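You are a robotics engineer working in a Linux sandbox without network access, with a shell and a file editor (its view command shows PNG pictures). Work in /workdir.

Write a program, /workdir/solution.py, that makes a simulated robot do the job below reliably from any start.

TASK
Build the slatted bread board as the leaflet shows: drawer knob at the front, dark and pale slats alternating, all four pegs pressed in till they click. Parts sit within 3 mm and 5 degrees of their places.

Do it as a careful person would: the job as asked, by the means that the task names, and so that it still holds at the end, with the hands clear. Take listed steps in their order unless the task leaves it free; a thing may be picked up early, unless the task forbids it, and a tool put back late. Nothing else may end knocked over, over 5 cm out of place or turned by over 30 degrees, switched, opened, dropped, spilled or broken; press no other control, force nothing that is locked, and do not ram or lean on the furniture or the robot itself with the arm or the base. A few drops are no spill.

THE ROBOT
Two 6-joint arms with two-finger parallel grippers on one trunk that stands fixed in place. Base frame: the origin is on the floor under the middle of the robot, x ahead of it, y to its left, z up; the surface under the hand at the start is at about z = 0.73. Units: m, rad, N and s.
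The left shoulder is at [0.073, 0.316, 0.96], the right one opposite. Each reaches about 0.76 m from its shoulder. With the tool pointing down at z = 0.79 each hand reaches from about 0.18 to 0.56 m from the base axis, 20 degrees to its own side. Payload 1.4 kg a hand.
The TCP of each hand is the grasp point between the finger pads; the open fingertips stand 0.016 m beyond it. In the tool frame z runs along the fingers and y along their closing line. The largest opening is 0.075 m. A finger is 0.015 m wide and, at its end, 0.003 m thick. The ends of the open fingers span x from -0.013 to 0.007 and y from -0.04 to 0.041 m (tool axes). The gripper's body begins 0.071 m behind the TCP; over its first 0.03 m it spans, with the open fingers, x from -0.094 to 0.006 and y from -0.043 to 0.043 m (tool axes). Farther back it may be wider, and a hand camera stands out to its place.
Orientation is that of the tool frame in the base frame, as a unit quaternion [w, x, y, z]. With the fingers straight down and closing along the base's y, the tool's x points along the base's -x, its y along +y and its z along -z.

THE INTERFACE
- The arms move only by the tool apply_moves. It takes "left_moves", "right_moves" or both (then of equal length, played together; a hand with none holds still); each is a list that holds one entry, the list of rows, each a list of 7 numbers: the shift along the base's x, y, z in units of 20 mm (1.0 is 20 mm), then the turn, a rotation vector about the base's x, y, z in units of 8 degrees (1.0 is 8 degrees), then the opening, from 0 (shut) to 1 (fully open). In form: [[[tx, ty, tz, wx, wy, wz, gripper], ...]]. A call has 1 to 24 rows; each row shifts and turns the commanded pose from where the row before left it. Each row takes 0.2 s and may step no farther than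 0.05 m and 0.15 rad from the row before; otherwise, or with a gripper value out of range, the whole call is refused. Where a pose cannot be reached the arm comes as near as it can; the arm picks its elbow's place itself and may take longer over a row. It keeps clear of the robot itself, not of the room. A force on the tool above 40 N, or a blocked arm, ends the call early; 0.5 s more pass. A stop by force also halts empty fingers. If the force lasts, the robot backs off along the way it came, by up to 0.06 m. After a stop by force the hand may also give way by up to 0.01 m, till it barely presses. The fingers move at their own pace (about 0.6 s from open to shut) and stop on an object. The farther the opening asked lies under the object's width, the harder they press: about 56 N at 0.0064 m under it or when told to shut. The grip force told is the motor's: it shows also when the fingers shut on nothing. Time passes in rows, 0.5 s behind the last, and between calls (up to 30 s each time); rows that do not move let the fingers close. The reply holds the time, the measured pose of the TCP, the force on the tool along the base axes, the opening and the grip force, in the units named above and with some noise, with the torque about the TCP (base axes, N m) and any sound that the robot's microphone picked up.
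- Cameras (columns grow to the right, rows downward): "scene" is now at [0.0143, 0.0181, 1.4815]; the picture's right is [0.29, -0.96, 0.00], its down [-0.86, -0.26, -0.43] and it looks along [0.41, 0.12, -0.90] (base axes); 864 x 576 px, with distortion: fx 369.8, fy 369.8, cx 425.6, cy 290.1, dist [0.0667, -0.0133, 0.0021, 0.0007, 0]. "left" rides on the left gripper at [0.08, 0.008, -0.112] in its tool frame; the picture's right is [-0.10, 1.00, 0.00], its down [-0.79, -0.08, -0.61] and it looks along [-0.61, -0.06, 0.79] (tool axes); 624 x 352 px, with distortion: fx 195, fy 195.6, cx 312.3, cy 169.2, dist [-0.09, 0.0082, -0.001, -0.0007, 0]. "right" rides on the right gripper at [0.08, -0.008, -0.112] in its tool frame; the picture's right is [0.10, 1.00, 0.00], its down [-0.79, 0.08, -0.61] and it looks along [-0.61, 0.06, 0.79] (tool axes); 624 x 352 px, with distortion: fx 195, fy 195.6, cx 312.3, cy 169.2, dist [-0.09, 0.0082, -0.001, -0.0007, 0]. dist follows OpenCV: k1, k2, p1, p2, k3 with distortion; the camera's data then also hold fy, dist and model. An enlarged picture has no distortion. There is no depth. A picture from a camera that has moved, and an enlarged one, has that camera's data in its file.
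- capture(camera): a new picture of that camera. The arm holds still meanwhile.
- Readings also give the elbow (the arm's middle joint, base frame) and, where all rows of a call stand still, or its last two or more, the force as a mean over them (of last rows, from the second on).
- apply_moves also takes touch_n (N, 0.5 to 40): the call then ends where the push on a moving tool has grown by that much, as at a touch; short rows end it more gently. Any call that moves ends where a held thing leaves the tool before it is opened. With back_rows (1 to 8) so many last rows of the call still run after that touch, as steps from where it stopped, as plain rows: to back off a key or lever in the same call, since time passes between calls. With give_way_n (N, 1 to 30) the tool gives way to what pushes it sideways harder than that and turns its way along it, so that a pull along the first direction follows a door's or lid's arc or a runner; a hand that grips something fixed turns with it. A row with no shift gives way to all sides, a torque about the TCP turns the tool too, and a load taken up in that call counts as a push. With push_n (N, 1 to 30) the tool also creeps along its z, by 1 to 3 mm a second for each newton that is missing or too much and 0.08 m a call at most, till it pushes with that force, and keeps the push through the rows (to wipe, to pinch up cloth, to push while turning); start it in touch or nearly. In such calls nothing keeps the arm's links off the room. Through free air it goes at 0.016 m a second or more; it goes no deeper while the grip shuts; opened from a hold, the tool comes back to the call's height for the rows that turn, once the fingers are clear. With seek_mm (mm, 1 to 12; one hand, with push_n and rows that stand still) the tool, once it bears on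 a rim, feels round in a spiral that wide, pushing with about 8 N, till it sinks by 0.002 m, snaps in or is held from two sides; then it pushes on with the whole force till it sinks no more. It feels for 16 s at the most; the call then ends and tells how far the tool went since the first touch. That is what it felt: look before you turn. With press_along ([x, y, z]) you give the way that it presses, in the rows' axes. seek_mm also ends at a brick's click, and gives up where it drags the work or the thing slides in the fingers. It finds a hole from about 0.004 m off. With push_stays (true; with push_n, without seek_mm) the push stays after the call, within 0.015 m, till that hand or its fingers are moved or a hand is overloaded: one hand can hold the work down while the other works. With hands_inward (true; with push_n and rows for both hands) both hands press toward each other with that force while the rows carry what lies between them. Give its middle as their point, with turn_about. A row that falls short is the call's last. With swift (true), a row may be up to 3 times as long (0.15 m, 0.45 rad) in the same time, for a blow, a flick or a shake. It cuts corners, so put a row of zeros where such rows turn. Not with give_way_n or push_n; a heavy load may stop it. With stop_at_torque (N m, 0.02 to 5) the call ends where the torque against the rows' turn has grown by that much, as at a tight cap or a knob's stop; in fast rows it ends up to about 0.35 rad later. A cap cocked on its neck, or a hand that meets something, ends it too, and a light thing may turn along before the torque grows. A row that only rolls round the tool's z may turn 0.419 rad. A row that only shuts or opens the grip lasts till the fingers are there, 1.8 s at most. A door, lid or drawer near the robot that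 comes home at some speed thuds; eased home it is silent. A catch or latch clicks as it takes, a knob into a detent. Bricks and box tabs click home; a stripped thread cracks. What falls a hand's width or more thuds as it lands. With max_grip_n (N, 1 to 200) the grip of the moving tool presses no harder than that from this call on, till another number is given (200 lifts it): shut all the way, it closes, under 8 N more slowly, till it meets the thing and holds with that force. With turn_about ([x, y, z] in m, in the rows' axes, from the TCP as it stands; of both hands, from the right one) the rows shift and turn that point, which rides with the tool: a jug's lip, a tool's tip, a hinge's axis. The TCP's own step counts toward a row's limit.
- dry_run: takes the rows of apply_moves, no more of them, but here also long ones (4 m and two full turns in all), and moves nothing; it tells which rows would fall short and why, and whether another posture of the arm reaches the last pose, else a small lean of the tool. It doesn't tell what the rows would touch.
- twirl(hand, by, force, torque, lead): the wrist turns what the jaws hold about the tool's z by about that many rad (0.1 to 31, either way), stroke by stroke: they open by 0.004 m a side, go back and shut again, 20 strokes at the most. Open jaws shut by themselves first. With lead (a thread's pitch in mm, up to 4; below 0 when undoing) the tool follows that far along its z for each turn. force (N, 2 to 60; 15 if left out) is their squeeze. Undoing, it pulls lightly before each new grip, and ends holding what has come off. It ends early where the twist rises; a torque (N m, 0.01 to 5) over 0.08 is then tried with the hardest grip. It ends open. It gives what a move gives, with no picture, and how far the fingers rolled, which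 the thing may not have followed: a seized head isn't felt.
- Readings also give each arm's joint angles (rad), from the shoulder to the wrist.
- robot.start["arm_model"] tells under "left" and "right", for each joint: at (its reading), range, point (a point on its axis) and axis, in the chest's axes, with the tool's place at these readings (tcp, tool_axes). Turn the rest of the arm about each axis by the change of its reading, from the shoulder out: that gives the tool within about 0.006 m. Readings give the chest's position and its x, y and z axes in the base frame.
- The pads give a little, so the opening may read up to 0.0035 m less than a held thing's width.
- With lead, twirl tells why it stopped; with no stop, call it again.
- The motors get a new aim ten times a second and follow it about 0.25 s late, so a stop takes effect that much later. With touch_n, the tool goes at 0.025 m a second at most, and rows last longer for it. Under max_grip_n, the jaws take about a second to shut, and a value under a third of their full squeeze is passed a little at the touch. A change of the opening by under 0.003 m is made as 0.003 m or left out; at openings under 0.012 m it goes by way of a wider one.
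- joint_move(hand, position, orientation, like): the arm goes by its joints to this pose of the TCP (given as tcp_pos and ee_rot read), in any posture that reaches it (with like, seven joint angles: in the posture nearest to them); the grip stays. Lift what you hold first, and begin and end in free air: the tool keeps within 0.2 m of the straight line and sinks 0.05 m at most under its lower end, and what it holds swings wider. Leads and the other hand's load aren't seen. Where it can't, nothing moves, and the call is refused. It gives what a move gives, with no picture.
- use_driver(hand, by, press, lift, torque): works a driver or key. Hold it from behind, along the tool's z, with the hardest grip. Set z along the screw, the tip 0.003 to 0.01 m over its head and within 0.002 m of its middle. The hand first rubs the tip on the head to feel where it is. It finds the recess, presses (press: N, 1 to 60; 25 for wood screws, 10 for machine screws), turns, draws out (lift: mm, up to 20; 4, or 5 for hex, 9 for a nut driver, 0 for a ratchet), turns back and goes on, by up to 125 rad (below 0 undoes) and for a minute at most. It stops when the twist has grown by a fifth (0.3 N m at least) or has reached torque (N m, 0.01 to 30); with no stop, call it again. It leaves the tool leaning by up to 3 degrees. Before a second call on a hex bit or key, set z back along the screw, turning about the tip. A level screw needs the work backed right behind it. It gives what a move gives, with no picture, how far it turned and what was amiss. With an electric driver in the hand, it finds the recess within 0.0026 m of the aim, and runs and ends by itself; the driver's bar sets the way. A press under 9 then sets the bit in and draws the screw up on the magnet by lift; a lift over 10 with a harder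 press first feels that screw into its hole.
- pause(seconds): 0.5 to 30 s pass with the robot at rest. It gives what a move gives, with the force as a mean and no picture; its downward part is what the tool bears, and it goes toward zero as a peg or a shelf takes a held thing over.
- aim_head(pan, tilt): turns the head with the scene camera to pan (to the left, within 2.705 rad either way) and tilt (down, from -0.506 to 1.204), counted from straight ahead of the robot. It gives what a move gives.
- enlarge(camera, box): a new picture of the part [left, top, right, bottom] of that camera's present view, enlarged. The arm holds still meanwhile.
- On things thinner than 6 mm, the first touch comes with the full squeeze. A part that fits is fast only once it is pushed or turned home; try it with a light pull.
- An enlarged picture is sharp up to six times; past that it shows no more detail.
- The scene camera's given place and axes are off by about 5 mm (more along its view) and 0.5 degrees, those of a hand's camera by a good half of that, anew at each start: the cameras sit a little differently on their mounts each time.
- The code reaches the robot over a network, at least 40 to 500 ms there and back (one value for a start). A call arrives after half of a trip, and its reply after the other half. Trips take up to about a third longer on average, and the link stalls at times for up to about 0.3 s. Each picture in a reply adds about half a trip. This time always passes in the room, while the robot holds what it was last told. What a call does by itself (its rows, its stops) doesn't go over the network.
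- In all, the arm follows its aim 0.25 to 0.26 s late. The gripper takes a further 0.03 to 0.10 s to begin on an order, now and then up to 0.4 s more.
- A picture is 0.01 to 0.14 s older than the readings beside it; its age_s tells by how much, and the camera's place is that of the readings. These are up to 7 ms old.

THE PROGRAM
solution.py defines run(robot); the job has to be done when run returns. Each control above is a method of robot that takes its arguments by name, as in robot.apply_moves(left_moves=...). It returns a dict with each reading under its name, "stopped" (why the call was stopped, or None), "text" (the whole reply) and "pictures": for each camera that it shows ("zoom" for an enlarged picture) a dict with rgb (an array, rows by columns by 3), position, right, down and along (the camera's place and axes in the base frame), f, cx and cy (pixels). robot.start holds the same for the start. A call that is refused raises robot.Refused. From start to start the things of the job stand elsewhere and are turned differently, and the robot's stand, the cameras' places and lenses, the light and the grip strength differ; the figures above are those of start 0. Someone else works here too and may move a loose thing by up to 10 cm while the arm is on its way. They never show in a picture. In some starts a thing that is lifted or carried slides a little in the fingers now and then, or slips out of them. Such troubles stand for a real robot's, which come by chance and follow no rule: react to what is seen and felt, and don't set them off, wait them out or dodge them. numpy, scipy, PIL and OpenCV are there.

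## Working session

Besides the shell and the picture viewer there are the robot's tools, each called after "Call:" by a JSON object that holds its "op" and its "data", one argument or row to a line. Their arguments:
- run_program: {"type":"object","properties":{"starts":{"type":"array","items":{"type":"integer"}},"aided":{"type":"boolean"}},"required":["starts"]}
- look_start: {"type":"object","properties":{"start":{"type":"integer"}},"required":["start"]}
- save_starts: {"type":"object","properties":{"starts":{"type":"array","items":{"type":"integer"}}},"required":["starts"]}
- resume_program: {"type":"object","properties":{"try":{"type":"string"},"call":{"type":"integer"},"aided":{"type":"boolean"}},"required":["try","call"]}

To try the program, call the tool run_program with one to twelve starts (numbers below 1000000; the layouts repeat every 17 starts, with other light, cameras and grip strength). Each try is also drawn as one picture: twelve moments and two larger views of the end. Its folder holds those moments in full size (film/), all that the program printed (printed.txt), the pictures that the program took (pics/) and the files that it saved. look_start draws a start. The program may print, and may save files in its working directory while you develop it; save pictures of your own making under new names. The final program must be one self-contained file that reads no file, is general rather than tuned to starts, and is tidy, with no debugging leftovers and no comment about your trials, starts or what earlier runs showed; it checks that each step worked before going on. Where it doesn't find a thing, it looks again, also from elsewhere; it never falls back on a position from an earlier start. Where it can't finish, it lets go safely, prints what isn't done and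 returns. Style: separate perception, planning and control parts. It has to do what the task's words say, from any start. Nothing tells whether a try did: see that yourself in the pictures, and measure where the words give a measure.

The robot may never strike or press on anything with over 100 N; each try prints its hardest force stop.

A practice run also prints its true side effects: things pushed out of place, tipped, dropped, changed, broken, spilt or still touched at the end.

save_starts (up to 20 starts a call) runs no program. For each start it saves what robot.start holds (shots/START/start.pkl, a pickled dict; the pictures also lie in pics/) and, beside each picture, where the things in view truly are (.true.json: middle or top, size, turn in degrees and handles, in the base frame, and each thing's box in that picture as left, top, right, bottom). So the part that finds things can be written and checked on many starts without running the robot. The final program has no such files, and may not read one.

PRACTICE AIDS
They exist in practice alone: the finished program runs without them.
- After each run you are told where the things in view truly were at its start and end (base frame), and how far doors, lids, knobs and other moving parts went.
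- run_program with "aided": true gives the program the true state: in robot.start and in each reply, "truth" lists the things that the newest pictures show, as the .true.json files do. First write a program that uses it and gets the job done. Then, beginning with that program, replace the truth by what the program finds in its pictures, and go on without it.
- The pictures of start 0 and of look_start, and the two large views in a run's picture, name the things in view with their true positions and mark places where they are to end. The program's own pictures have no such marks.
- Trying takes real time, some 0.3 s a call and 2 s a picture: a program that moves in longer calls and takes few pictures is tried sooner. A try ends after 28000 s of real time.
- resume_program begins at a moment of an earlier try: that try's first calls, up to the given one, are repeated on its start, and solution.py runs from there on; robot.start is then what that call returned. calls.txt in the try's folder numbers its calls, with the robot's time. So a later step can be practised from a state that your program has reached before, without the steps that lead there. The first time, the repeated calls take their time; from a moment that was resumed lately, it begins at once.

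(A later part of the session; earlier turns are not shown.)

```bash
cd /workdir && cat src/00_head.py src/30_arm.py src/50_control.py
```

```text
"""Builds the slatted bread board with two arms.

Perception fits edge models of the kit to enlarged pictures, planning picks
reachable and collision-free grasps, control moves the soft arms in closed
loop, and the job at the end ties them together step by step.
"""
import itertools
from collections import namedtuple

import cv2
import numpy as np
from scipy.ndimage import gaussian_filter1d
from scipy.spatial import ConvexHull

MM = 1e-3
DEG = np.pi / 180
TABLE_Z = 0.73
UP = np.array([0.0, 0.0, 1.0])


class Setback(Exception):
    """A step didn't go as planned."""


# ---------------------------------------------------------------------------
# Geometry
# ---------------------------------------------------------------------------

def rotation(vector):
    return cv2.Rodrigues(np.array(vector, float))[0]


def rotvec(R):
    return cv2.Rodrigues(np.ascontiguousarray(R[:3, :3]))[0].ravel()


def unit(v):
    v = np.asarray(v, float)
    return v / np.maximum(np.linalg.norm(v, axis=-1, keepdims=True), 1e-12)


def pose(position=(0, 0, 0), R=None):
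    T = np.eye(4)
    T[:3, 3] = position
    if R is not None:
        T[:3, :3] = R[:3, :3]
    return T


def flat_pose(x, y, z, yaw=0.0):
    return pose((x, y, z), rotation((0, 0, yaw)))


def turn(x=0.0, y=0.0, z=0.0):
    return pose(R=rotation((x, y, z)))


def inverse(T):
    return pose(-T[:3, :3].T @ T[:3, 3], T[:3, :3].T)


def carry(T, points):
    return np.asarray(points, float) @ T[:3, :3].T + T[:3, 3]


def nudge(six):
    return pose(six[:3], rotation(six[3:]))


def offset(A, B):
    """Shift and turn that lead from pose A to pose B, in A's axes."""
    D = inverse(A) @ B
    return np.r_[D[:3, 3], rotvec(D)]


def shifted(T, shift):
    return pose(shift) @ T


def yaw_of(T):
    return np.arctan2(T[1, 0] - T[0, 1], T[0, 0] + T[1, 1])


def angle_between(a, b):
    return np.arccos(np.clip(unit(a) @ unit(b), -1, 1))


def aligning(a, b):
    """The smallest rotation that takes direction a to direction b."""
    axis = np.cross(a, b)
    if np.linalg.norm(axis) < 1e-9:
        axis = np.cross(a, (0.6, 0.8, 0.1))
    return rotation(unit(axis) * angle_between(a, b))


def from_quaternion(q):
    w, v = q[0], np.array(q[1:], float)
    return rotation(unit(v) * 2 * np.arctan2(np.linalg.norm(v), w))


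def spread(shift, angle):
    """Standard deviations of a pose: mm and degrees, one or three of each."""
    return np.r_[np.broadcast_to(shift, 3) * MM, np.broadcast_to(angle, 3) * DEG]


# ---------------------------------------------------------------------------
# The arms: kinematics, and what the readings miss
# ---------------------------------------------------------------------------

class Kinematics:
    """An arm of swing, three pitch joints, side tilt and roll, in its own joint angles."""

    JOINTS = (0, 1, 3, 4, 5, 6)
    INWARD_SWING = 1.145  # rad; beyond it the arm would meet the trunk
    STIFFNESS = np.array([300.0, 450, 300, 12, 12, 10])  # N m/rad

    def __init__(self, model, chest):
        points = carry(chest, model["point"])[list(self.JOINTS)]
        axes = (np.array(model["axis"]) @ chest[:3, :3].T)[list(self.JOINTS)]
        tool = chest @ pose(model["tcp"], np.array(model["tool_axes"]).T)
        wrist = points[5] + axes[5] * ((points[4] - points[5]) @ axes[5])
        self.foot = np.r_[points[0, :2], points[1, 2]]
        self.links = np.linalg.norm(np.diff([self.foot, *points[1:4], wrist], axis=0), axis=1)
        self.wrist = carry(inverse(tool), wrist)
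        q = self.joints(tool)
        own_axes = [UP] + [rotation(UP * q[0])[:, 1]] * 3
        own_axes += [rotation(UP * q[0]) @ rotation((0, q[1:4].sum(), 0))[:, 0], tool[:3, 2]]
        sign = np.sign((axes * own_axes).sum(1))
        travel = (np.array(model["range"]) - np.array(model["at"])[:, None])[list(self.JOINTS)]
        self.low, self.high = np.sort(q[:, None] + sign[:, None] * travel, axis=1).T
        if self.foot[1] > 0:
            self.low[0] = max(self.low[0], -self.INWARD_SWING)
        else:
            self.high[0] = min(self.high[0], self.INWARD_SWING)

    def forward(self, q):
        T = pose(self.foot) @ turn(z=q[0]) @ pose((self.links[0], 0, 0))
        for angle, length in zip(q[1:4], self.links[1:]):
            T = T @ turn(y=angle) @ pose((0, 0, length))
        return T @ turn(x=q[4]) @ turn(z=q[5]) @ pose(-self.wrist)

    def joints(self, T):
        """Joint angles for any number of tool poses; out of reach, the elbow's is negative."""
        R = T[..., :3, :3]
        x, y, z = np.moveaxis(R @ self.wrist + T[..., :3, 3] - self.foot, -1, 0)
        swing = np.arctan2(y, x)
        c, s = np.cos(swing)[..., None], np.sin(swing)[..., None]
        out, side = c * R[..., 0, :] + s * R[..., 1, :], c * R[..., 1, :] - s * R[..., 0, :]
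        pitch = np.arctan2(out[..., 2], R[..., 2, 2]) % (2 * np.pi)
        shoulder, upper, fore, hand = self.links
        r, z = np.hypot(x, y) - shoulder - hand * np.sin(pitch), z - hand * np.cos(pitch)
        cosine = (r * r + z * z - upper ** 2 - fore ** 2) / (2 * upper * fore)
        elbow = np.arccos(np.clip(cosine, -1, 1))
        lean = np.arctan2(r, z) - np.arctan2(fore * np.sin(elbow), upper + fore * np.cos(elbow))
        return np.stack([swing, lean, elbow - np.maximum(cosine - 1, 0), pitch - lean - elbow,
                         -np.arcsin(np.clip(side[..., 2], -1, 1)),
                         np.arctan2(side[..., 0], side[..., 1])], -1)

    def levers(self, T, point):
        """How far a point of the tool sinks for a radian of each joint."""
        q = self.joints(T)
        heights = [carry(self.forward(q + 1e-4 * e), point)[2] for e in np.eye(6)]
        return (carry(self.forward(q), point)[2] - np.array(heights)) / 1e-4

    def pushing(self, T, point, force):
        """The pose to aim for, if a point of the tool is held up at pose T and is to push straight down."""
        q = self.joints(T)
        return self.forward(q + force * self.levers(T, point) / self.STIFFNESS) @ inverse(self.forward(q)) @ T


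class Calibration:
    """A Kalman filter for the joints' offsets and the arm's place in the room.

    It turns the pose that the motors read into the true one and back.
    """

    PIVOT = pose((0.38, 0.0, 0.8))
    DRIFT = np.r_[np.full(6, 0.06 * DEG), spread(0.9, 0.12)]

    def __init__(self, kinematics):
        self.kinematics, self.state = kinematics, np.zeros(12)
        self.covariance = np.diag(np.r_[np.array([1, 1.2, 1, 3, 1.3, 3]) * DEG, spread(14, 0.6)] ** 2)
        usual = pose(kinematics.foot * (1, 0.5, 0) + (0.3, 0, 0.82)) @ turn(y=np.pi)
        self.update(usual, usual, np.diag(spread(6, 100) ** 2))

    def stand(self, state):
        return self.PIVOT @ nudge(state[6:]) @ inverse(self.PIVOT)

    def true(self, reading, state=None):
        state = self.state if state is None else state
        q = self.kinematics.joints(reading)
        rest = inverse(self.kinematics.forward(q)) @ reading
        return self.stand(state) @ self.kinematics.forward(q + state[:6]) @ rest

    def reading(self, true):
        T = inverse(self.stand(self.state)) @ true
        q = self.kinematics.joints(T)
        return self.kinematics.forward(q - self.state[:6]) @ inverse(self.kinematics.forward(q)) @ T

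    def room(self, true):
        """How far, in rad, true poses are from a joint stop, or a stretched or folded arm."""
        kinematics = self.kinematics
        q = kinematics.joints(inverse(self.stand(self.state)) @ true) - self.state[:6]
        to_stops = np.minimum(q - kinematics.low, kinematics.high - q).min(-1)
        to_stretched, to_folded = 0.3 * (q[..., 2] - 0.3), 2.74 - q[..., 2] - 0.25 * np.maximum(q[..., 3], 0)
        return np.minimum(to_stops, np.minimum(to_stretched, to_folded))

    def slope(self, reading):
        T = self.true(reading)
        return np.array([offset(T, self.true(reading, self.state + 1e-3 * e)) / 1e-3
                         for e in np.eye(12)]).T

    def doubt(self, reading):
        H = self.slope(reading)
        return np.sqrt(np.diag(H @ self.covariance @ H.T))

    def drift(self, before, after):
        """The model holds less well the farther the arm has gone."""
        way = offset(before, after)
        amount = min(np.linalg.norm(way[:3]) / 0.2 + np.linalg.norm(way[3:]) / 1.0 + 0.05, 2.0)
        self.covariance = self.covariance + np.diag(self.DRIFT ** 2) * amount

    def update(self, reading, seen, covariance):
        H = self.slope(reading)
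        gain = self.covariance @ H.T @ np.linalg.inv(H @ self.covariance @ H.T + covariance)
        self.state = self.state + gain @ offset(self.true(reading), seen)
        self.covariance = self.covariance - gain @ H @ self.covariance


# ---------------------------------------------------------------------------
# Control: one hand
# ---------------------------------------------------------------------------

FULL_OPENING = 75 * MM
ROW_SHIFT, ROW_TURN, ROWS_PER_CALL = 20 * MM, 8 * DEG, 24
FAST, GENTLE = 40 * MM, 8 * MM


def between(A, B, t):
    return pose(A[:3, 3] + t * (B[:3, 3] - A[:3, 3]), A @ turn(*t * rotvec(inverse(A) @ B)))


def paced(poses, step, ease=True):
    """Poses for successive rows along a path; eased, it starts and ends at half speed."""
    ways = [offset(A, B) for A, B in zip(poses, poses[1:])]
    angle = min(step / 0.08, 0.125)
    lengths = [max(np.linalg.norm(w[:3]) / step, np.linalg.norm(w[3:]) / angle, 1e-6) for w in ways]
    marks = np.r_[0, np.cumsum(lengths)]
    speeds = np.ones(int(np.ceil(marks[-1])))
    if ease and marks[-1] > 0.5:
        speeds = np.r_[0.5, speeds[1:], 0.5]
    places = np.interp(np.cumsum(speeds) / speeds.sum() * marks[-1], marks, np.arange(len(marks)))
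    starts = np.minimum(places.astype(int), len(ways) - 1)
    return [between(poses[k], poses[k + 1], p - k) for k, p in zip(starts, places)]


class Hand:
    """Moves one arm to true poses, and knows where its fingers, camera and load are."""

    def __init__(self, robot, side):
        self.robot, self.side, start = robot, side, robot.start
        model = start["arm_model"][side]
        chest = pose(start["chest position"], np.array(start["chest axes"]).T)
        self.model = Calibration(Kinematics(model, chest))
        self.reading = self.command = chest @ pose(model["tcp"], np.array(model["tool_axes"]).T)
        self.lens = start["pictures"][side]
        self.mount = inverse(self.reading) @ camera_pose(self.lens)
        self.seen_at = self.reading
        self.frame = Frame(self.reading)
        self.camera = Frame(self.mount, self.frame)
        self.fingers = {s: Body("robot", np.eye(4), self.frame, FINGERS[s], False) for s in FINGERS}
        self.bodies = [Body("robot", np.eye(4), self.frame, PALM, False), *self.fingers.values()]
        self.opening, self.load, self.parked, self.calibrated = FULL_OPENING, None, False, False
        self.load_width, self.shortfall, self.mishaps = 0.0, 0.0, []
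        self.take_in(start)

    def take_in(self, reply):
        self.reply = reply
        self.reading = pose(reply[self.side + "_tcp_pos"], from_quaternion(reply[self.side + "_ee_rot"]))
        self.width, self.elbow = reply[self.side + "_width"], reply[self.side + "_elbow"]
        self.frame.local = self.model.true(self.reading)
        for side, finger in self.fingers.items():
            finger.local = pose((0, side * self.width / 2, 0))

    def arm(self):
        """What else of the arm may hide things from the scene camera, roughly."""
        elbow = carry(inverse(self.frame.T), self.elbow) / MM
        shape = Shape().hull(CAMERA_ARM.corners / MM, "robot")
        shape.rod((-44, 0, -240), elbow, 45, "robot", outline=False)
        return Body("robot", np.eye(4), self.frame, shape, False)

    def play(self, poses, **options):
        """One row for each true pose; gives why it was stopped, or None."""
        rows = []
        for T in poses:
            T = self.command if T is None else self.model.reading(T)
            shift, twist = T[:3, 3] - self.command[:3, 3], rotvec(T @ inverse(self.command))
            count = int(max(np.linalg.norm(shift) / 0.049, np.linalg.norm(twist) / 0.148)) + 1
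            row = [*shift / ROW_SHIFT / count, *twist / ROW_TURN / count, self.opening / FULL_OPENING]
            rows += [[float(x) for x in row]] * count
            self.command = T
        self.parked = False
        for first in range(0, len(rows), ROWS_PER_CALL):
            moves = {self.side + "_moves": [rows[first:first + ROWS_PER_CALL]]}
            self.take_in(self.robot.apply_moves(**moves, **options))
            stopped = self.reply["stopped"] or ("out of reach" in self.reply["text"] and "a pose was out of reach")
            if stopped or "push_n" in options:
                self.command = self.reading
            self.mind_load()
            if stopped:
                return stopped
        return None

    def heard_click(self):
        return any(sound in str(self.reply.get("heard")) for sound in ("click", "snap"))

    def mind_load(self):
        part = self.load
        if part and (self.width < self.load_width - 4 * MM or "left the tool" in (self.reply["stopped"] or "")):
            part.ride_on(None)
            self.load = None
            raise Setback("the %s slipped out of the fingers" % part.kind)

    def trace(self, poses, step=GENTLE):
        """Goes through poses that may bring it into light touch with the work."""
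        path = [self.aim] + list(poses)
        stopped = self.play([T for leg in zip(path, path[1:]) for T in paced(leg, step, ease=False)])
        if stopped:
            raise Setback(stopped)

    @property
    def aim(self):
        return self.model.true(self.command)

    def follow(self, legs, step=FAST):
        """Goes along paths in free air, and takes up half of what the arm then falls short by."""
        legs = [[self.aim] + legs[0][1:]] + legs[1:]
        stopped = self.play([T for leg in legs for T in paced(leg, step)])
        if stopped:
            raise Setback(stopped)
        self.shortfall, twist = np.linalg.norm(offset(self.command, self.reading).reshape(2, 3), axis=1)
        share = 1 / max(2, self.shortfall / (6 * MM), twist / (3 * DEG))
        self.command = between(self.command, self.reading, share)

    def go(self, T, step=FAST):
        self.follow([[self.aim, T]], step)

    def settle(self, T, points, tolerance, tries=4):
        """Goes to a pose till the given points of the tool are within tolerance of their places."""
        for _ in range(tries):
            miss = carry(self.frame.T, points) - carry(T, points)
            if np.linalg.norm(miss * (1, 1, 0.4), axis=1).max() < tolerance:
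                break
            self.go(T, GENTLE)
            if self.shortfall > 8 * MM:
                raise Setback("something holds the %s hand back" % self.side)

    def relax(self):
        """Stops pulling or pushing on whatever holds the hand back."""
        self.play(paced([self.aim, self.model.true(self.reading)], GENTLE, ease=False))

    def set_opening(self, opening):
        self.opening = opening
        return self.play([None])

    def picture(self, box):
        """An enlarged picture from the hand's camera; the hand's pose is taken from it."""
        picture = self.robot.enlarge(camera=self.side, box=list(box))["pictures"]["zoom"]
        self.reading = camera_pose(picture) @ inverse(self.mount)
        self.model.drift(self.seen_at, self.reading)
        self.seen_at = self.reading
        self.frame.local = self.model.true(self.reading)
        return View(picture, self.camera)
```

```bash
cd /workdir && cat src/60_skills.py
```

```text
# ---------------------------------------------------------------------------
# Control: taking, fitting, sliding and pressing parts
# ---------------------------------------------------------------------------

PARKING = {"left": (0.45, -0.5, 1.45, 1.25, 0, 0), "right": (0, -0.5, 1.45, 1.25, 0, 0)}
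TOOL_DOWN = turn(y=np.pi)
CARRIED = spread((0.4, 0.3, 0.8), (0.4, 0.9, 0.4))
PRESSES = (12, 17, 20, 20, 22, 22, 24, 24, 26, 26, 26, 26)  # N
PECKS = np.array([(0, 0, 0), (0, 0, 0), (1.6, 0, 0), (-1.6, 0, 0), (0, 1.6, 0), (0, -1.6, 0)]) * MM

# A gate is a rim that a part has to pass, with the way through it and the height under which
# the part is through (both heights in mm over its seat). Each stage gives the place of the
# part's lowest corner (mm across, along and over the rim), how far the part is tipped toward
# that corner (degrees along and across) and how far it is swung about its middle. The corner
# goes in first and slides up to the walls, which then guide the rest.
Gate = namedtuple("Gate", "rim stages through")
END_FIRST = [(0, -2.5, 2, 2.5, 0, 0), (0, -2.5, -6, 2.5, 0, 0), (0, 2.5, -6, 2.5, 0, 0),
             (0, 2.5, -7, 0, 0, 0), (0, 0.5, -11, 0, 0, 0)]
SIDE_FIRST = [(-3, -4, 3, 4, 0, 0), (-3, -4, -7, 4, 0, 0), (-3, 5, -7, 4, 0, 0),
              (-3, 5, -8, 0, 0, 0), (-3, 1, -14, 0, 0, 0)]
CORNER_FIRST = [(-2.5, -2.5, 1.5, 2, 16, 0), (-2.5, -2.5, -5.5, 2, 16, 0), (-2.5, 3, -5.5, 2, 16, 0),
                (-2.5, 3, -5.5, 0, 16, 0), (3.5, 3, -6, 0, 16, 0), (3.5, 2.5, -6.5, 0, 14, 1.2),
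                (3.5, 2.5, -7, 0, 11, -1.2), (3, 2, -7.5, 0, 7, 1.2), (3, 2, -8, 0, 3, -1.2),
                (1, 1, -9, 0, 0, 0), (0, 0, -13.5, 0, 0, 0)]
RIM_FIRST = [(-2.2, 0, 1.5, 0, 14, 0), (-2.2, 0, -3, 0, 14, 0), (3.5, 0, -3, 0, 14, 0),
             (3.5, 2, -3.5, 0, 12, 0), (3.5, -2, -4, 0, 9, 0), (2.5, 1.5, -4.5, 0, 5, 0),
             (1.5, -1, -5, 0, 2, 0), (0, 0, -7.5, 0, 0, 0)]


def straight(depth):
    return [(0, 0, 1.5, 0, 0, 0), (0, 0, -depth, 0, 0, 0)]


PEG_SET = 30
ONTO_DOWELS = Gate(DOWEL_HEIGHT, straight(DOWEL_HEIGHT + 1.5), 2.5)
INTO_NOTCHES = Gate(NOTCH_DEPTH, CORNER_FIRST, 2.3)
GATES = {
    "rail": [ONTO_DOWELS],
    "back": [Gate(RAIL_HEIGHT, END_FIRST, RAIL_HEIGHT - 6.5), ONTO_DOWELS],
    "drawer": [Gate(RAIL_HEIGHT, SIDE_FIRST, RAIL_HEIGHT - 8), Gate(0, straight(2), 4)],
    "dark": [INTO_NOTCHES],
    "pale": [INTO_NOTCHES],
    "keeper": [Gate(0, [(0, 0, 5, 0, 0, 0), (0, 0, 0, 0, 0, 0)], 7)],
}
THROUGH_KEEPER = Gate(KEEPER_TOP - PEG_SET, RIM_FIRST, KEEPER_TOP - PEG_SET - 3.8)
INTO_HOLDER = Gate(HOLDER_HEIGHT - 12, RIM_FIRST, HOLDER_HEIGHT - 12 - 3.8)

# One gate on a part's way, with the body that has the gate and the part's seat in that body's frame
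Leg = namedtuple("Leg", "host seat gate")


def ends_of(part):
    """The middles of the two ends of a part's underside, or a peg's tip, in its own frame."""
    if part.kind == "peg":
        return np.zeros((1, 3))
    low, high = part.shape.bounds
    along = np.abs(GRIPS[part.kind].site[:3, 1]) * (high - low) / 2
    return (low + high) / 2 * (1, 1, 0) + np.array([-along, along])


def miss_of(part, goal):
    """How far a part's ends are from their places at a goal, in the room's axes."""
    return carry(part.T, ends_of(part)) - carry(goal, ends_of(part))


class Skills:
    def __init__(self, hands, table, eyes, planner):
        self.hands, self.table, self.eyes, self.planner = hands, table, eyes, planner
        self.attempt = None

    def travel(self, hand, goal):
        hand.follow(self.planner.route(hand, goal))

    def park(self, hand):
        if not hand.parked:
            self.travel(hand, hand.model.true(hand.model.kinematics.forward(np.array(PARKING[hand.side]))))
            hand.parked = True

    def engage(self, hand):
        """Clears the other arm away, and trues this one up if that is still to do."""
        for other in self.hands:
            if other is not hand:
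                self.park(other)
        if hand.calibrated:
            return
        side = 1 if hand.side == "left" else -1
        x, y, _ = self.table.base.centre
        hand.opening = FULL_OPENING
        for shift, z, yaw in ((0.05, 0.87, 0), (0.1, 0.85, -50)):
            goal = flat_pose(min(x - 0.07, 0.42), y + side * shift, z, side * yaw * DEG) @ TOOL_DOWN
            while hand.model.room(goal) < 0.1:
                goal = shifted(goal, 0.01 * unit(hand.model.kinematics.foot - goal[:3, 3]) * (1, 1, 0))
            self.travel(hand, goal)
            self.eyes.look(hand)
            if not hand.calibrated and self.eyes.find_fingers(hand):
                hand.calibrated = True
                self.eyes.look(hand)

    def withdraw(self, hand):
        """From wherever a step was broken off: puts back what the hand holds, and parks it."""
        if hand.parked:
            return
        hand.relax()
        if not hand.load and hand.opening == 0 and hand.width > 3 * MM:
            hand.set_opening(min(hand.width + 6 * MM, FULL_OPENING))
        if hand.frame.T[2, 3] < TABLE_Z + 0.12:
            hand.play(paced([hand.aim, shifted(hand.aim, UP * 35 * MM)], 12 * MM))
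        if hand.load:
            self.put_down(hand, self.planner.rest_for(hand))
        self.park(hand)

    def release(self, hand):
        """The last resort: lowers the load onto whatever is under it, and lets go."""
        part = hand.load
        if not part:
            return
        others = [b for b in self.table.obstacles() if b is not part]
        points = carry(part.T, SKINS[part.kind])
        drop = (points[:, 2] - heights(others, points[:, :2])).min()
        hand.trace([shifted(hand.aim, UP * -max(drop, 0))])
        self.let_go(hand, None)

    def search(self, kind):
        """Looks over the table from above the mats and the board, till a loose part of a kind is found."""
        table = self.table
        places = [body.centre for body in table.of_kind("mat", "base")]
        for (x, y, _), heading in itertools.product(places, (70, -70)):
            T = flat_pose(min(x, 0.45), y, 0.9, heading * DEG) @ TOOL_DOWN
            hand = max(self.hands, key=lambda h: h.model.room(T))
            if hand.model.room(T) > 0:
                self.engage(hand)
                self.travel(hand, T)
                self.eyes.search(hand)
                if table.loose(kind):
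                    return
        raise Setback("no %s was found" % kind)

    # -- taking -------------------------------------------------------------

    def grip(self, move):
        """Looks at a part from above it, goes down round it and shuts the fingers."""
        hand, part, planner, eyes = move.hand, move.part, self.planner, self.eyes
        self.engage(hand)
        T = planner.rolled(part, move.grasp, move.roll)
        self.attempt = hand, T
        hand.opening = planner.opening_for(part, T, move.width) or move.width + LETTING_GO
        self.travel(hand, shifted(T, UP * HOVER))
        low = part.corners[:, 2].max() + 5 * MM - carry(T, (0, 0, TIP))[2]
        subject = part.chain()[-1]
        level = subject.kind == "peg" or np.abs(subject.T[2, :3]).max() > 0.9999
        for height, shift in ((low, 3), (0, 1)):
            view = eyes.look(hand)
            doubt = leeway(subject, shift, 0.6 * shift) if level else spread(shift, 0.5 * shift)
            if not eyes.find_part(hand, view, subject, doubt, () if level else eyes.tiles):
                part.misses += 1
                raise Setback("the %s isn't where it was" % part.kind)
            if height:
                eyes.mind_neighbours(hand, view)
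            T = planner.rolled(part, move.grasp, move.roll)
            hand.go(shifted(T, UP * height), 12 * MM)
        hand.settle(T, PADS[None, :3, 3], 1.2 * MM, 2)
        hand.set_opening(0.0)
        note("shut", hand.width / MM, offset(T, hand.frame.T) / spread(1, 1))
        if not -3.5 * MM < hand.width - move.width < 2.5 * MM:
            part.misses += 1
            raise Setback("the fingers missed the %s" % part.kind)
        part.misses = 0

    def take(self, move):
        hand, part = move.hand, move.part
        self.grip(move)
        part.ride_on(hand.frame)
        part.local = self.squared(part, move.grasp)
        hand.load, hand.load_width = part, move.width
        start = hand.aim
        free = shifted(start, UP * (32 if part.kind == "peg" else 10) * MM)
        hand.follow([[start, free], [free, shifted(start, UP * HOVER)]], 14 * MM)
        doubt = spread((2, 0.6, 1.2), (1 + abs(move.roll) / 3, 1.2, 0.6))
        self.eyes.find_load(hand, [self.eyes.look(hand)], doubt)

    @staticmethod
    def squared(part, grasp):
        """A part's pose in the hand once the pads have squared it up."""
        change = offset(PADS, part.local @ grasp @ PADS)
        if part.kind == "peg":
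            change[3:] = 0
        return PADS @ nudge(change * (1, 0, 1, 0, 1, 0)) @ inverse(PADS) @ inverse(grasp)

    # -- putting ------------------------------------------------------------

    def bring(self, hand, T, tolerance, tries):
        """Holds the load at a pose in free air."""
        part = hand.load
        hand.settle(T @ inverse(part.local), carry(part.local, ends_of(part)), tolerance, tries)

    def lead(self, hand, poses, step=3 * MM):
        hand.trace([T @ inverse(hand.load.local) for T in poses], step)

    def let_go(self, hand, parent):
        part = hand.load
        part.ride_on(parent)
        hand.load = None
        hand.set_opening(hand.load_width + LETTING_GO)
        rise = max(part.corners[:, 2].max() + 8 * MM - carry(hand.frame.T, (0, 0, TIP))[2], 15 * MM)
        hand.go(shifted(hand.aim, UP * rise), 10 * MM)
        return part

    def put_down(self, hand, rest):
        part = hand.load
        self.attempt = hand, rest @ inverse(part.local)
        if part.kind == "peg" and rest[2, 2] > 0.9:
            return self.put_in_holder(hand, rest)
        above = shifted(rest, UP * 22 * MM)
        self.travel(hand, above @ inverse(part.local))
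        self.eyes.find_load(hand, [self.eyes.look(hand)], CARRIED)
        self.bring(hand, above, 1.5 * MM, 2)
        down = shifted(rest, UP * -2 * MM) @ inverse(part.local)
        hand.play(paced([hand.aim, down], 5 * MM, ease=False), touch_n=10)
        self.let_go(hand, None).put(rest)

    def put_in_holder(self, hand, rest):
        holder = self.table.nearest("holder", rest[:3, 3])
        self.insert(hand, [Leg(holder, pose(UP * 12 * MM, inverse(holder.T) @ rest), INTO_HOLDER)])
        self.let_go(hand, None).put(rest)

    def put_in(self, hand, seat):
        """Fits the load to the board and lets go of it."""
        part, base = hand.load, self.table.base
        self.attempt = hand, base.T @ seat @ inverse(part.local)
        if part.kind == "peg":
            self.set_peg(hand, seat)
        else:
            self.insert(hand, [Leg(base, seat, gate) for gate in GATES[part.kind]])
        self.let_go(hand, base)
        part.local = seat.copy()
        if part.kind == "peg":
            self.eyes.find_depth(part, [self.eyes.look(hand, without=[part])], hand.bodies)

    def set_peg(self, hand, seat):
        """Leads a peg through the keeper, which lies loose and slides with it, into the rail."""
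        keeper = self.table.nearest("keeper", (self.table.base.T @ seat)[:3, 3])
        over_hole = inverse(keeper.local) @ seat
        over_hole[:2, 3] = 0, np.sign(over_hole[1, 3]) * HOLE_Y * MM
        leg = Leg(keeper, over_hole, THROUGH_KEEPER)
        keeper.trusted = False
        try:
            self.insert(hand, [leg], lambda: self.peck(hand, leg, seat))
        finally:
            keeper.trusted = True
        far_hole = carry(keeper.local, -over_hole[:3, 3] * (1, 1, 0))
        along = (seat[:3, 3] - far_hole) * np.sign(over_hole[1, 3])
        keeper.local = flat_pose(*seat[:2, 3], RAIL_TOP * MM, np.arctan2(-along[0], along[1])) @ pose(
            -over_hole[:3, 3] * (1, 1, 0))

    def peck(self, hand, leg, seat):
        """With a peg in the keeper's hole: draws that over the rail's, and dips till the peg sinks.

        The keeper shows where the peg is better than the peg does, since its height is known.
        """
        peg, base, keeper = hand.load, self.table.base, leg.host
        rail_top = (RAIL_TOP - PEG_SET) * MM
        poised = shifted(seat, UP * (rail_top + 3 * MM))
        for aside in PECKS:
            self.bring(hand, base.T @ poised, MM, 2)
            self.sight(hand, keeper, True)
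            tip = peg.T[:3, 3]
            miss, ray = (keeper.T @ leg.seat)[:2, 3] - tip[:2], unit(tip - hand.camera.T[:3, 3])
            rise = ray[2] * (miss @ ray[:2]) / (ray[:2] @ ray[:2] + 0.15)
            note("peck", aside / MM, "hole", (keeper.local @ leg.seat)[:2, 3] / MM - seat[:2, 3] / MM, "peg", miss / MM, rise / MM, "ray", ray[:2] * 10)
            if np.linalg.norm(miss) > 7 * MM:
                break
            peg.put(shifted(peg.T, np.r_[miss, rise]))
            self.bring(hand, base.T @ shifted(poised, aside), 0.6 * MM, 3)
            self.lead(hand, [base.T @ shifted(poised, aside - UP * 13 * MM)], 2.5 * MM)
            if self.is_below(hand, base.T @ seat, rail_top - 4 * MM):
                self.lead(hand, [base.T @ shifted(seat, UP * -MM)])
                return True
        return False

    def insert(self, hand, legs, finish=lambda: True):
        """Brings the load through its gates to its seat, with a fresh start if it bears on a rim."""
        part, first = hand.load, legs[0]
        for attempt in range(4):
            ways = [self.way_in(hand, leg, attempt if leg is first else 0) for leg in legs]
            self.line_up(hand, first, ways[0], attempt > 0)
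            if all(self.pass_gate(hand, *pair, attempt) for pair in zip(legs, ways)) and finish():
                return
            height = miss_of(part, first.host.T @ first.seat)[:, 2].min()
            hand.trace([shifted(hand.aim, UP * ((first.gate.rim + 17) * MM - height))], 6 * MM)
        raise Setback("the %s didn't go in" % part.kind)

    def way_in(self, hand, leg, attempt):
        """The load's poses at the stages of a gate, in the seat's frame.

        The end at the hand's camera goes first. Later attempts take another corner and a wider sweep.
        """
        part, grasp, goal = hand.load, inverse(hand.load.local), leg.host.T @ leg.seat
        stages = np.array(leg.gate.stages, float) * np.r_[np.full(2, 1.4 if attempt > 1 else 1), 1, 1, 1, 1]
        if part.kind == "peg":
            heading = np.arctan2(-grasp[0, 1], grasp[1, 1])
            corners = [(turn(z=heading + k * np.pi / 2), np.array([4 * MM, 0, 0]), 1, 1) for k in (0, 2, 1, 3)]
        else:
            axes = pose(R=GRIPS[part.kind].site)
            half = np.abs(carry(inverse(axes), part.shape.corners)).max(0)
            end = np.sign(carry(inverse(part.T @ axes), hand.camera.T[:3, 3])[1])
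            corners = [(axes, half * (side, end, 0), side, end) for side in ((1, -1) if stages[0, 4] else (1,))]
        options = []
        for k, (axes, corner, side, end) in enumerate(corners):
            way = np.array([axes @ pose(corner + np.array([side * across, end * along, leg.gate.rim + up]) * MM)
                            @ turn(x=-end * pitch * DEG) @ turn(y=side * roll * DEG) @ pose(-corner)
                            @ turn(z=swing * DEG) @ inverse(axes)
                            for across, along, up, pitch, roll, swing in stages])
            room = hand.model.room(goal @ way @ grasp).min()
            fits = room > 0 and self.planner.clear(goal @ way[len(way) // 3] @ grasp, hand.load_width, [part])
            merit = min(room, 0.15) - 0.06 * (k > 1) - 0.03 * (goal @ way[0] @ grasp)[2, 2]
            options.append((fits, merit, way))
        options.sort(key=lambda option: option[:2], reverse=True)
        return options[attempt % max(sum(option[0] for option in options), 1)][2]

    def line_up(self, hand, leg, way, again):
        """Holds the load over its first gate and measures both from there."""
        part = hand.load
        T = shifted(leg.host.T @ leg.seat @ way[0], UP * 14 * MM)
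        if np.linalg.norm(offset(part.T, T)[:3]) < 40 * MM and miss_of(part, T)[:, 2].min() > -5 * MM and (
                np.linalg.norm(offset(part.T, T)[3:]) < 35 * DEG):
            hand.go(T @ inverse(part.local), 15 * MM)
        else:
            self.travel(hand, T @ inverse(part.local))
        self.sight(hand, leg.host, False, 6 * MM * (again and part.kind != "peg"))

    def sight(self, hand, host, close, slid=0.0):
        """Measures the load, which may have slid along itself, and what it is to go into."""
        part, base, eyes, box = hand.load, self.table.base, self.eyes, WIDE_VIEW
        if close:
            ends = carry(part.T, ends_of(part))
            near = ends[np.linalg.norm(ends - hand.camera.T[:3, 3], axis=1).argmin()]
            if part.kind == "drawer":
                near = near + part.T[:3, :3] @ (0, -0.08, 0)
            around = np.array(list(itertools.product((-0.02, 0.02), (-0.02, 0.02), (-0.015, 0.015))))
            box = eyes.close_box(hand, np.vstack([near + around, hand.frame.T[:3, 3]]))
        view, doubt = eyes.look(hand, box), leeway(base, 0.7, 0.15) if close else leeway(base, 2, 0.5)
        found = base not in host.chain() or eyes.find_part(hand, view, base, doubt)
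        from_above = eyes.second_view(hand)
        if not (found or from_above):
            raise Setback("the base isn't where it was")
        if host is not base and not any(eyes.find_part(hand, view, host, leeway(host, *doubt))
                                        for doubt in ((2, 0.5), (6, 2.5))):
            raise Setback("the %s isn't where it was" % host.kind)
        doubt = CARRIED * (2 if part.kind == "peg" else 1) + (slid, 0, 0, 0, 0, 0)
        if not eyes.find_load(hand, [view] + from_above, doubt):
            raise Setback("the %s has shifted in the fingers" % part.kind)

    def pass_gate(self, hand, leg, way, attempt):
        """Leads the load through a gate; at a plain one it also feels about for the opening."""
        part, (host, seat, gate) = hand.load, leg
        self.bring(hand, shifted(host.T @ seat @ way[0], UP * 2.5 * MM), 1.2 * MM, 2)
        self.sight(hand, host, True)
        way = host.T @ seat @ way
        self.bring(hand, way[0], 0.6 * MM, 3)
        note("aimed", miss_of(part, way[0]) / MM)
        self.lead(hand, way[1:], 2.5 * MM)
        through = (gate.through + 0.3 * attempt) * MM
        if self.is_below(hand, host.T @ seat, through):
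            return True
        if len(way) > 2 or not gate.rim:
            return False
        touching = shifted(way[0], UP * -4.5 * MM)
        middle = carry(touching, ends_of(part)).mean(0)
        self.lead(hand, [pose(middle + radius * np.array([np.cos(a), np.sin(a), 0]))
                         @ turn(z=radius / 0.15 * np.sin(2.5 * a)) @ pose(-middle) @ touching
                         for a, radius in zip(np.arange(36) * np.pi / 3, np.linspace(1.5, 4.5, 36) * MM)]
                  + [touching, way[-1]], 5 * MM)
        return self.is_below(hand, host.T @ seat, through)

    def is_below(self, hand, goal, height):
        """Whether the load is seen to have sunk to some height over a goal.

        The soft arm's readings hide much of a blockage, and a bar pivots between the pads:
        so it is judged by a picture, and near the grip.
        """
        part = hand.load
        note("felt", miss_of(part, goal) / MM)
        self.eyes.look(hand, bent=True)
        points = np.zeros((1, 3))
        if part.kind != "peg":
            along, gripped = GRIPS[part.kind].site[:3, 1], (inverse(part.local) @ PADS)[:3, 3]
            points = np.array([gripped - 0.04 * along, gripped + 0.04 * along, points[0]])
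        miss = carry(part.T, points) - carry(goal, points)
        note("gate", height / MM, miss / MM)
        return miss[:, 2].max() < height and np.linalg.norm(miss[:, :2], axis=1).max() < 8 * MM

    # -- sliding and pressing -------------------------------------------------

    def slide(self, move, body, goal, tolerance):
        """Grips a part and slides the body that it belongs to over what it rests on.

        It goes in short steps, each led by as much as the soft arm trailed in the one before.
        """
        hand = move.hand
        self.grip(move)
        start, hold = body.T, inverse(body.T) @ hand.frame.T
        way = offset(start, goal)
        count = int(np.linalg.norm(way[:2]) / (12 * MM) + abs(way[5]) / (5 * DEG)) + 1
        for k in range(1, count + 13):
            lag = hand.aim[:3, 3] - hand.frame.T[:3, 3]
            twist = hand.aim @ inverse(hand.frame.T)
            if np.linalg.norm(lag) > 90 * MM or np.linalg.norm(rotvec(twist)) > 25 * DEG:
                raise Setback("the %s doesn't slide" % body.kind)
            T = between(start, goal, min(k / count, 1)) @ hold
            lag[2] = np.clip(lag[2], -10 * MM, -3 * MM)
            hand.trace([pose(T[:3, 3] + lag, twist @ T)], 6 * MM)
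            now = hand.frame.T @ inverse(hold)
            body.put(flat_pose(*now[:2, 3], start[2, 3], yaw_of(now)))
            miss = offset(goal, body.T)
            note("slid", offset(goal, now) / spread(1, 1), lag / MM, rotvec(twist) / DEG)
            if k >= count and np.linalg.norm(miss[:2]) + 0.1 * abs(miss[5]) < tolerance:
                break
        hand.trace([shifted(body.T @ hold, UP * -MM)])
        hand.set_opening(move.width + 2 * LETTING_GO)
        hand.go(shifted(hand.aim, UP * HOVER), 15 * MM)

    def press(self, peg):
        """Presses a peg's head with the shut fingertips till it clicks; tells if it did.

        A peg that leans jams, so the fingertips are watched and steered to stay over its hole.
        """
        base, eyes = self.table.base, self.eyes
        peg.local[2, 3] = PEG_SET * MM
        hand, T = self.planner.press_for(peg)
        self.attempt, hold = (hand, T), inverse(peg.T) @ T
        self.engage(hand)
        hand.opening = 0.0
        self.travel(hand, shifted(T, UP * 25 * MM))
        for height in (11 * MM, 6 * MM):
            eyes.find_part(hand, eyes.look(hand, without=[peg]), base, leeway(base, 2, 0.5))
            hand.settle(shifted(peg.T @ hold, UP * height), FINGERTIP[None], 0.8 * MM, 3)
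        T, aside, depth = peg.T @ hold, np.zeros(2), PEG_SET * MM
        head = carry(T, FINGERTIP)
        note("press", hand.side, hand.model.kinematics.levers(T, FINGERTIP) / MM)
        hand.play([None] * 12, push_n=4, press_along=[0, 0, -1])
        for force in PRESSES:
            felt = carry(hand.frame.T, FINGERTIP) - head
            eyes.look(hand, without=[peg], bent=True)
            seen = carry(hand.frame.T, FINGERTIP) - head
            note("pressing", force, "felt", felt / MM, "seen", seen / MM, "aside", aside / MM, hand.reply[hand.side + "_wrist_force"])
            if np.linalg.norm(seen[:2]) > 8 * MM:
                break
            aside, depth = np.clip(aside - 1.5 * seen[:2], -12 * MM, 12 * MM), PEG_SET * MM + seen[2]
            hand.trace([hand.model.kinematics.pushing(shifted(T, (*aside, felt[2])), FINGERTIP, force)], 4 * MM)
            if hand.heard_click():
                depth = PEG_Z * MM
                break
        hand.relax()
        hand.go(shifted(hand.aim, UP * 25 * MM), 10 * MM)
        peg.local[2, 3] = depth
        if depth < (PEG_Z + 1) * MM:
            return True
        hand.mishaps.append(T)
        return False
```

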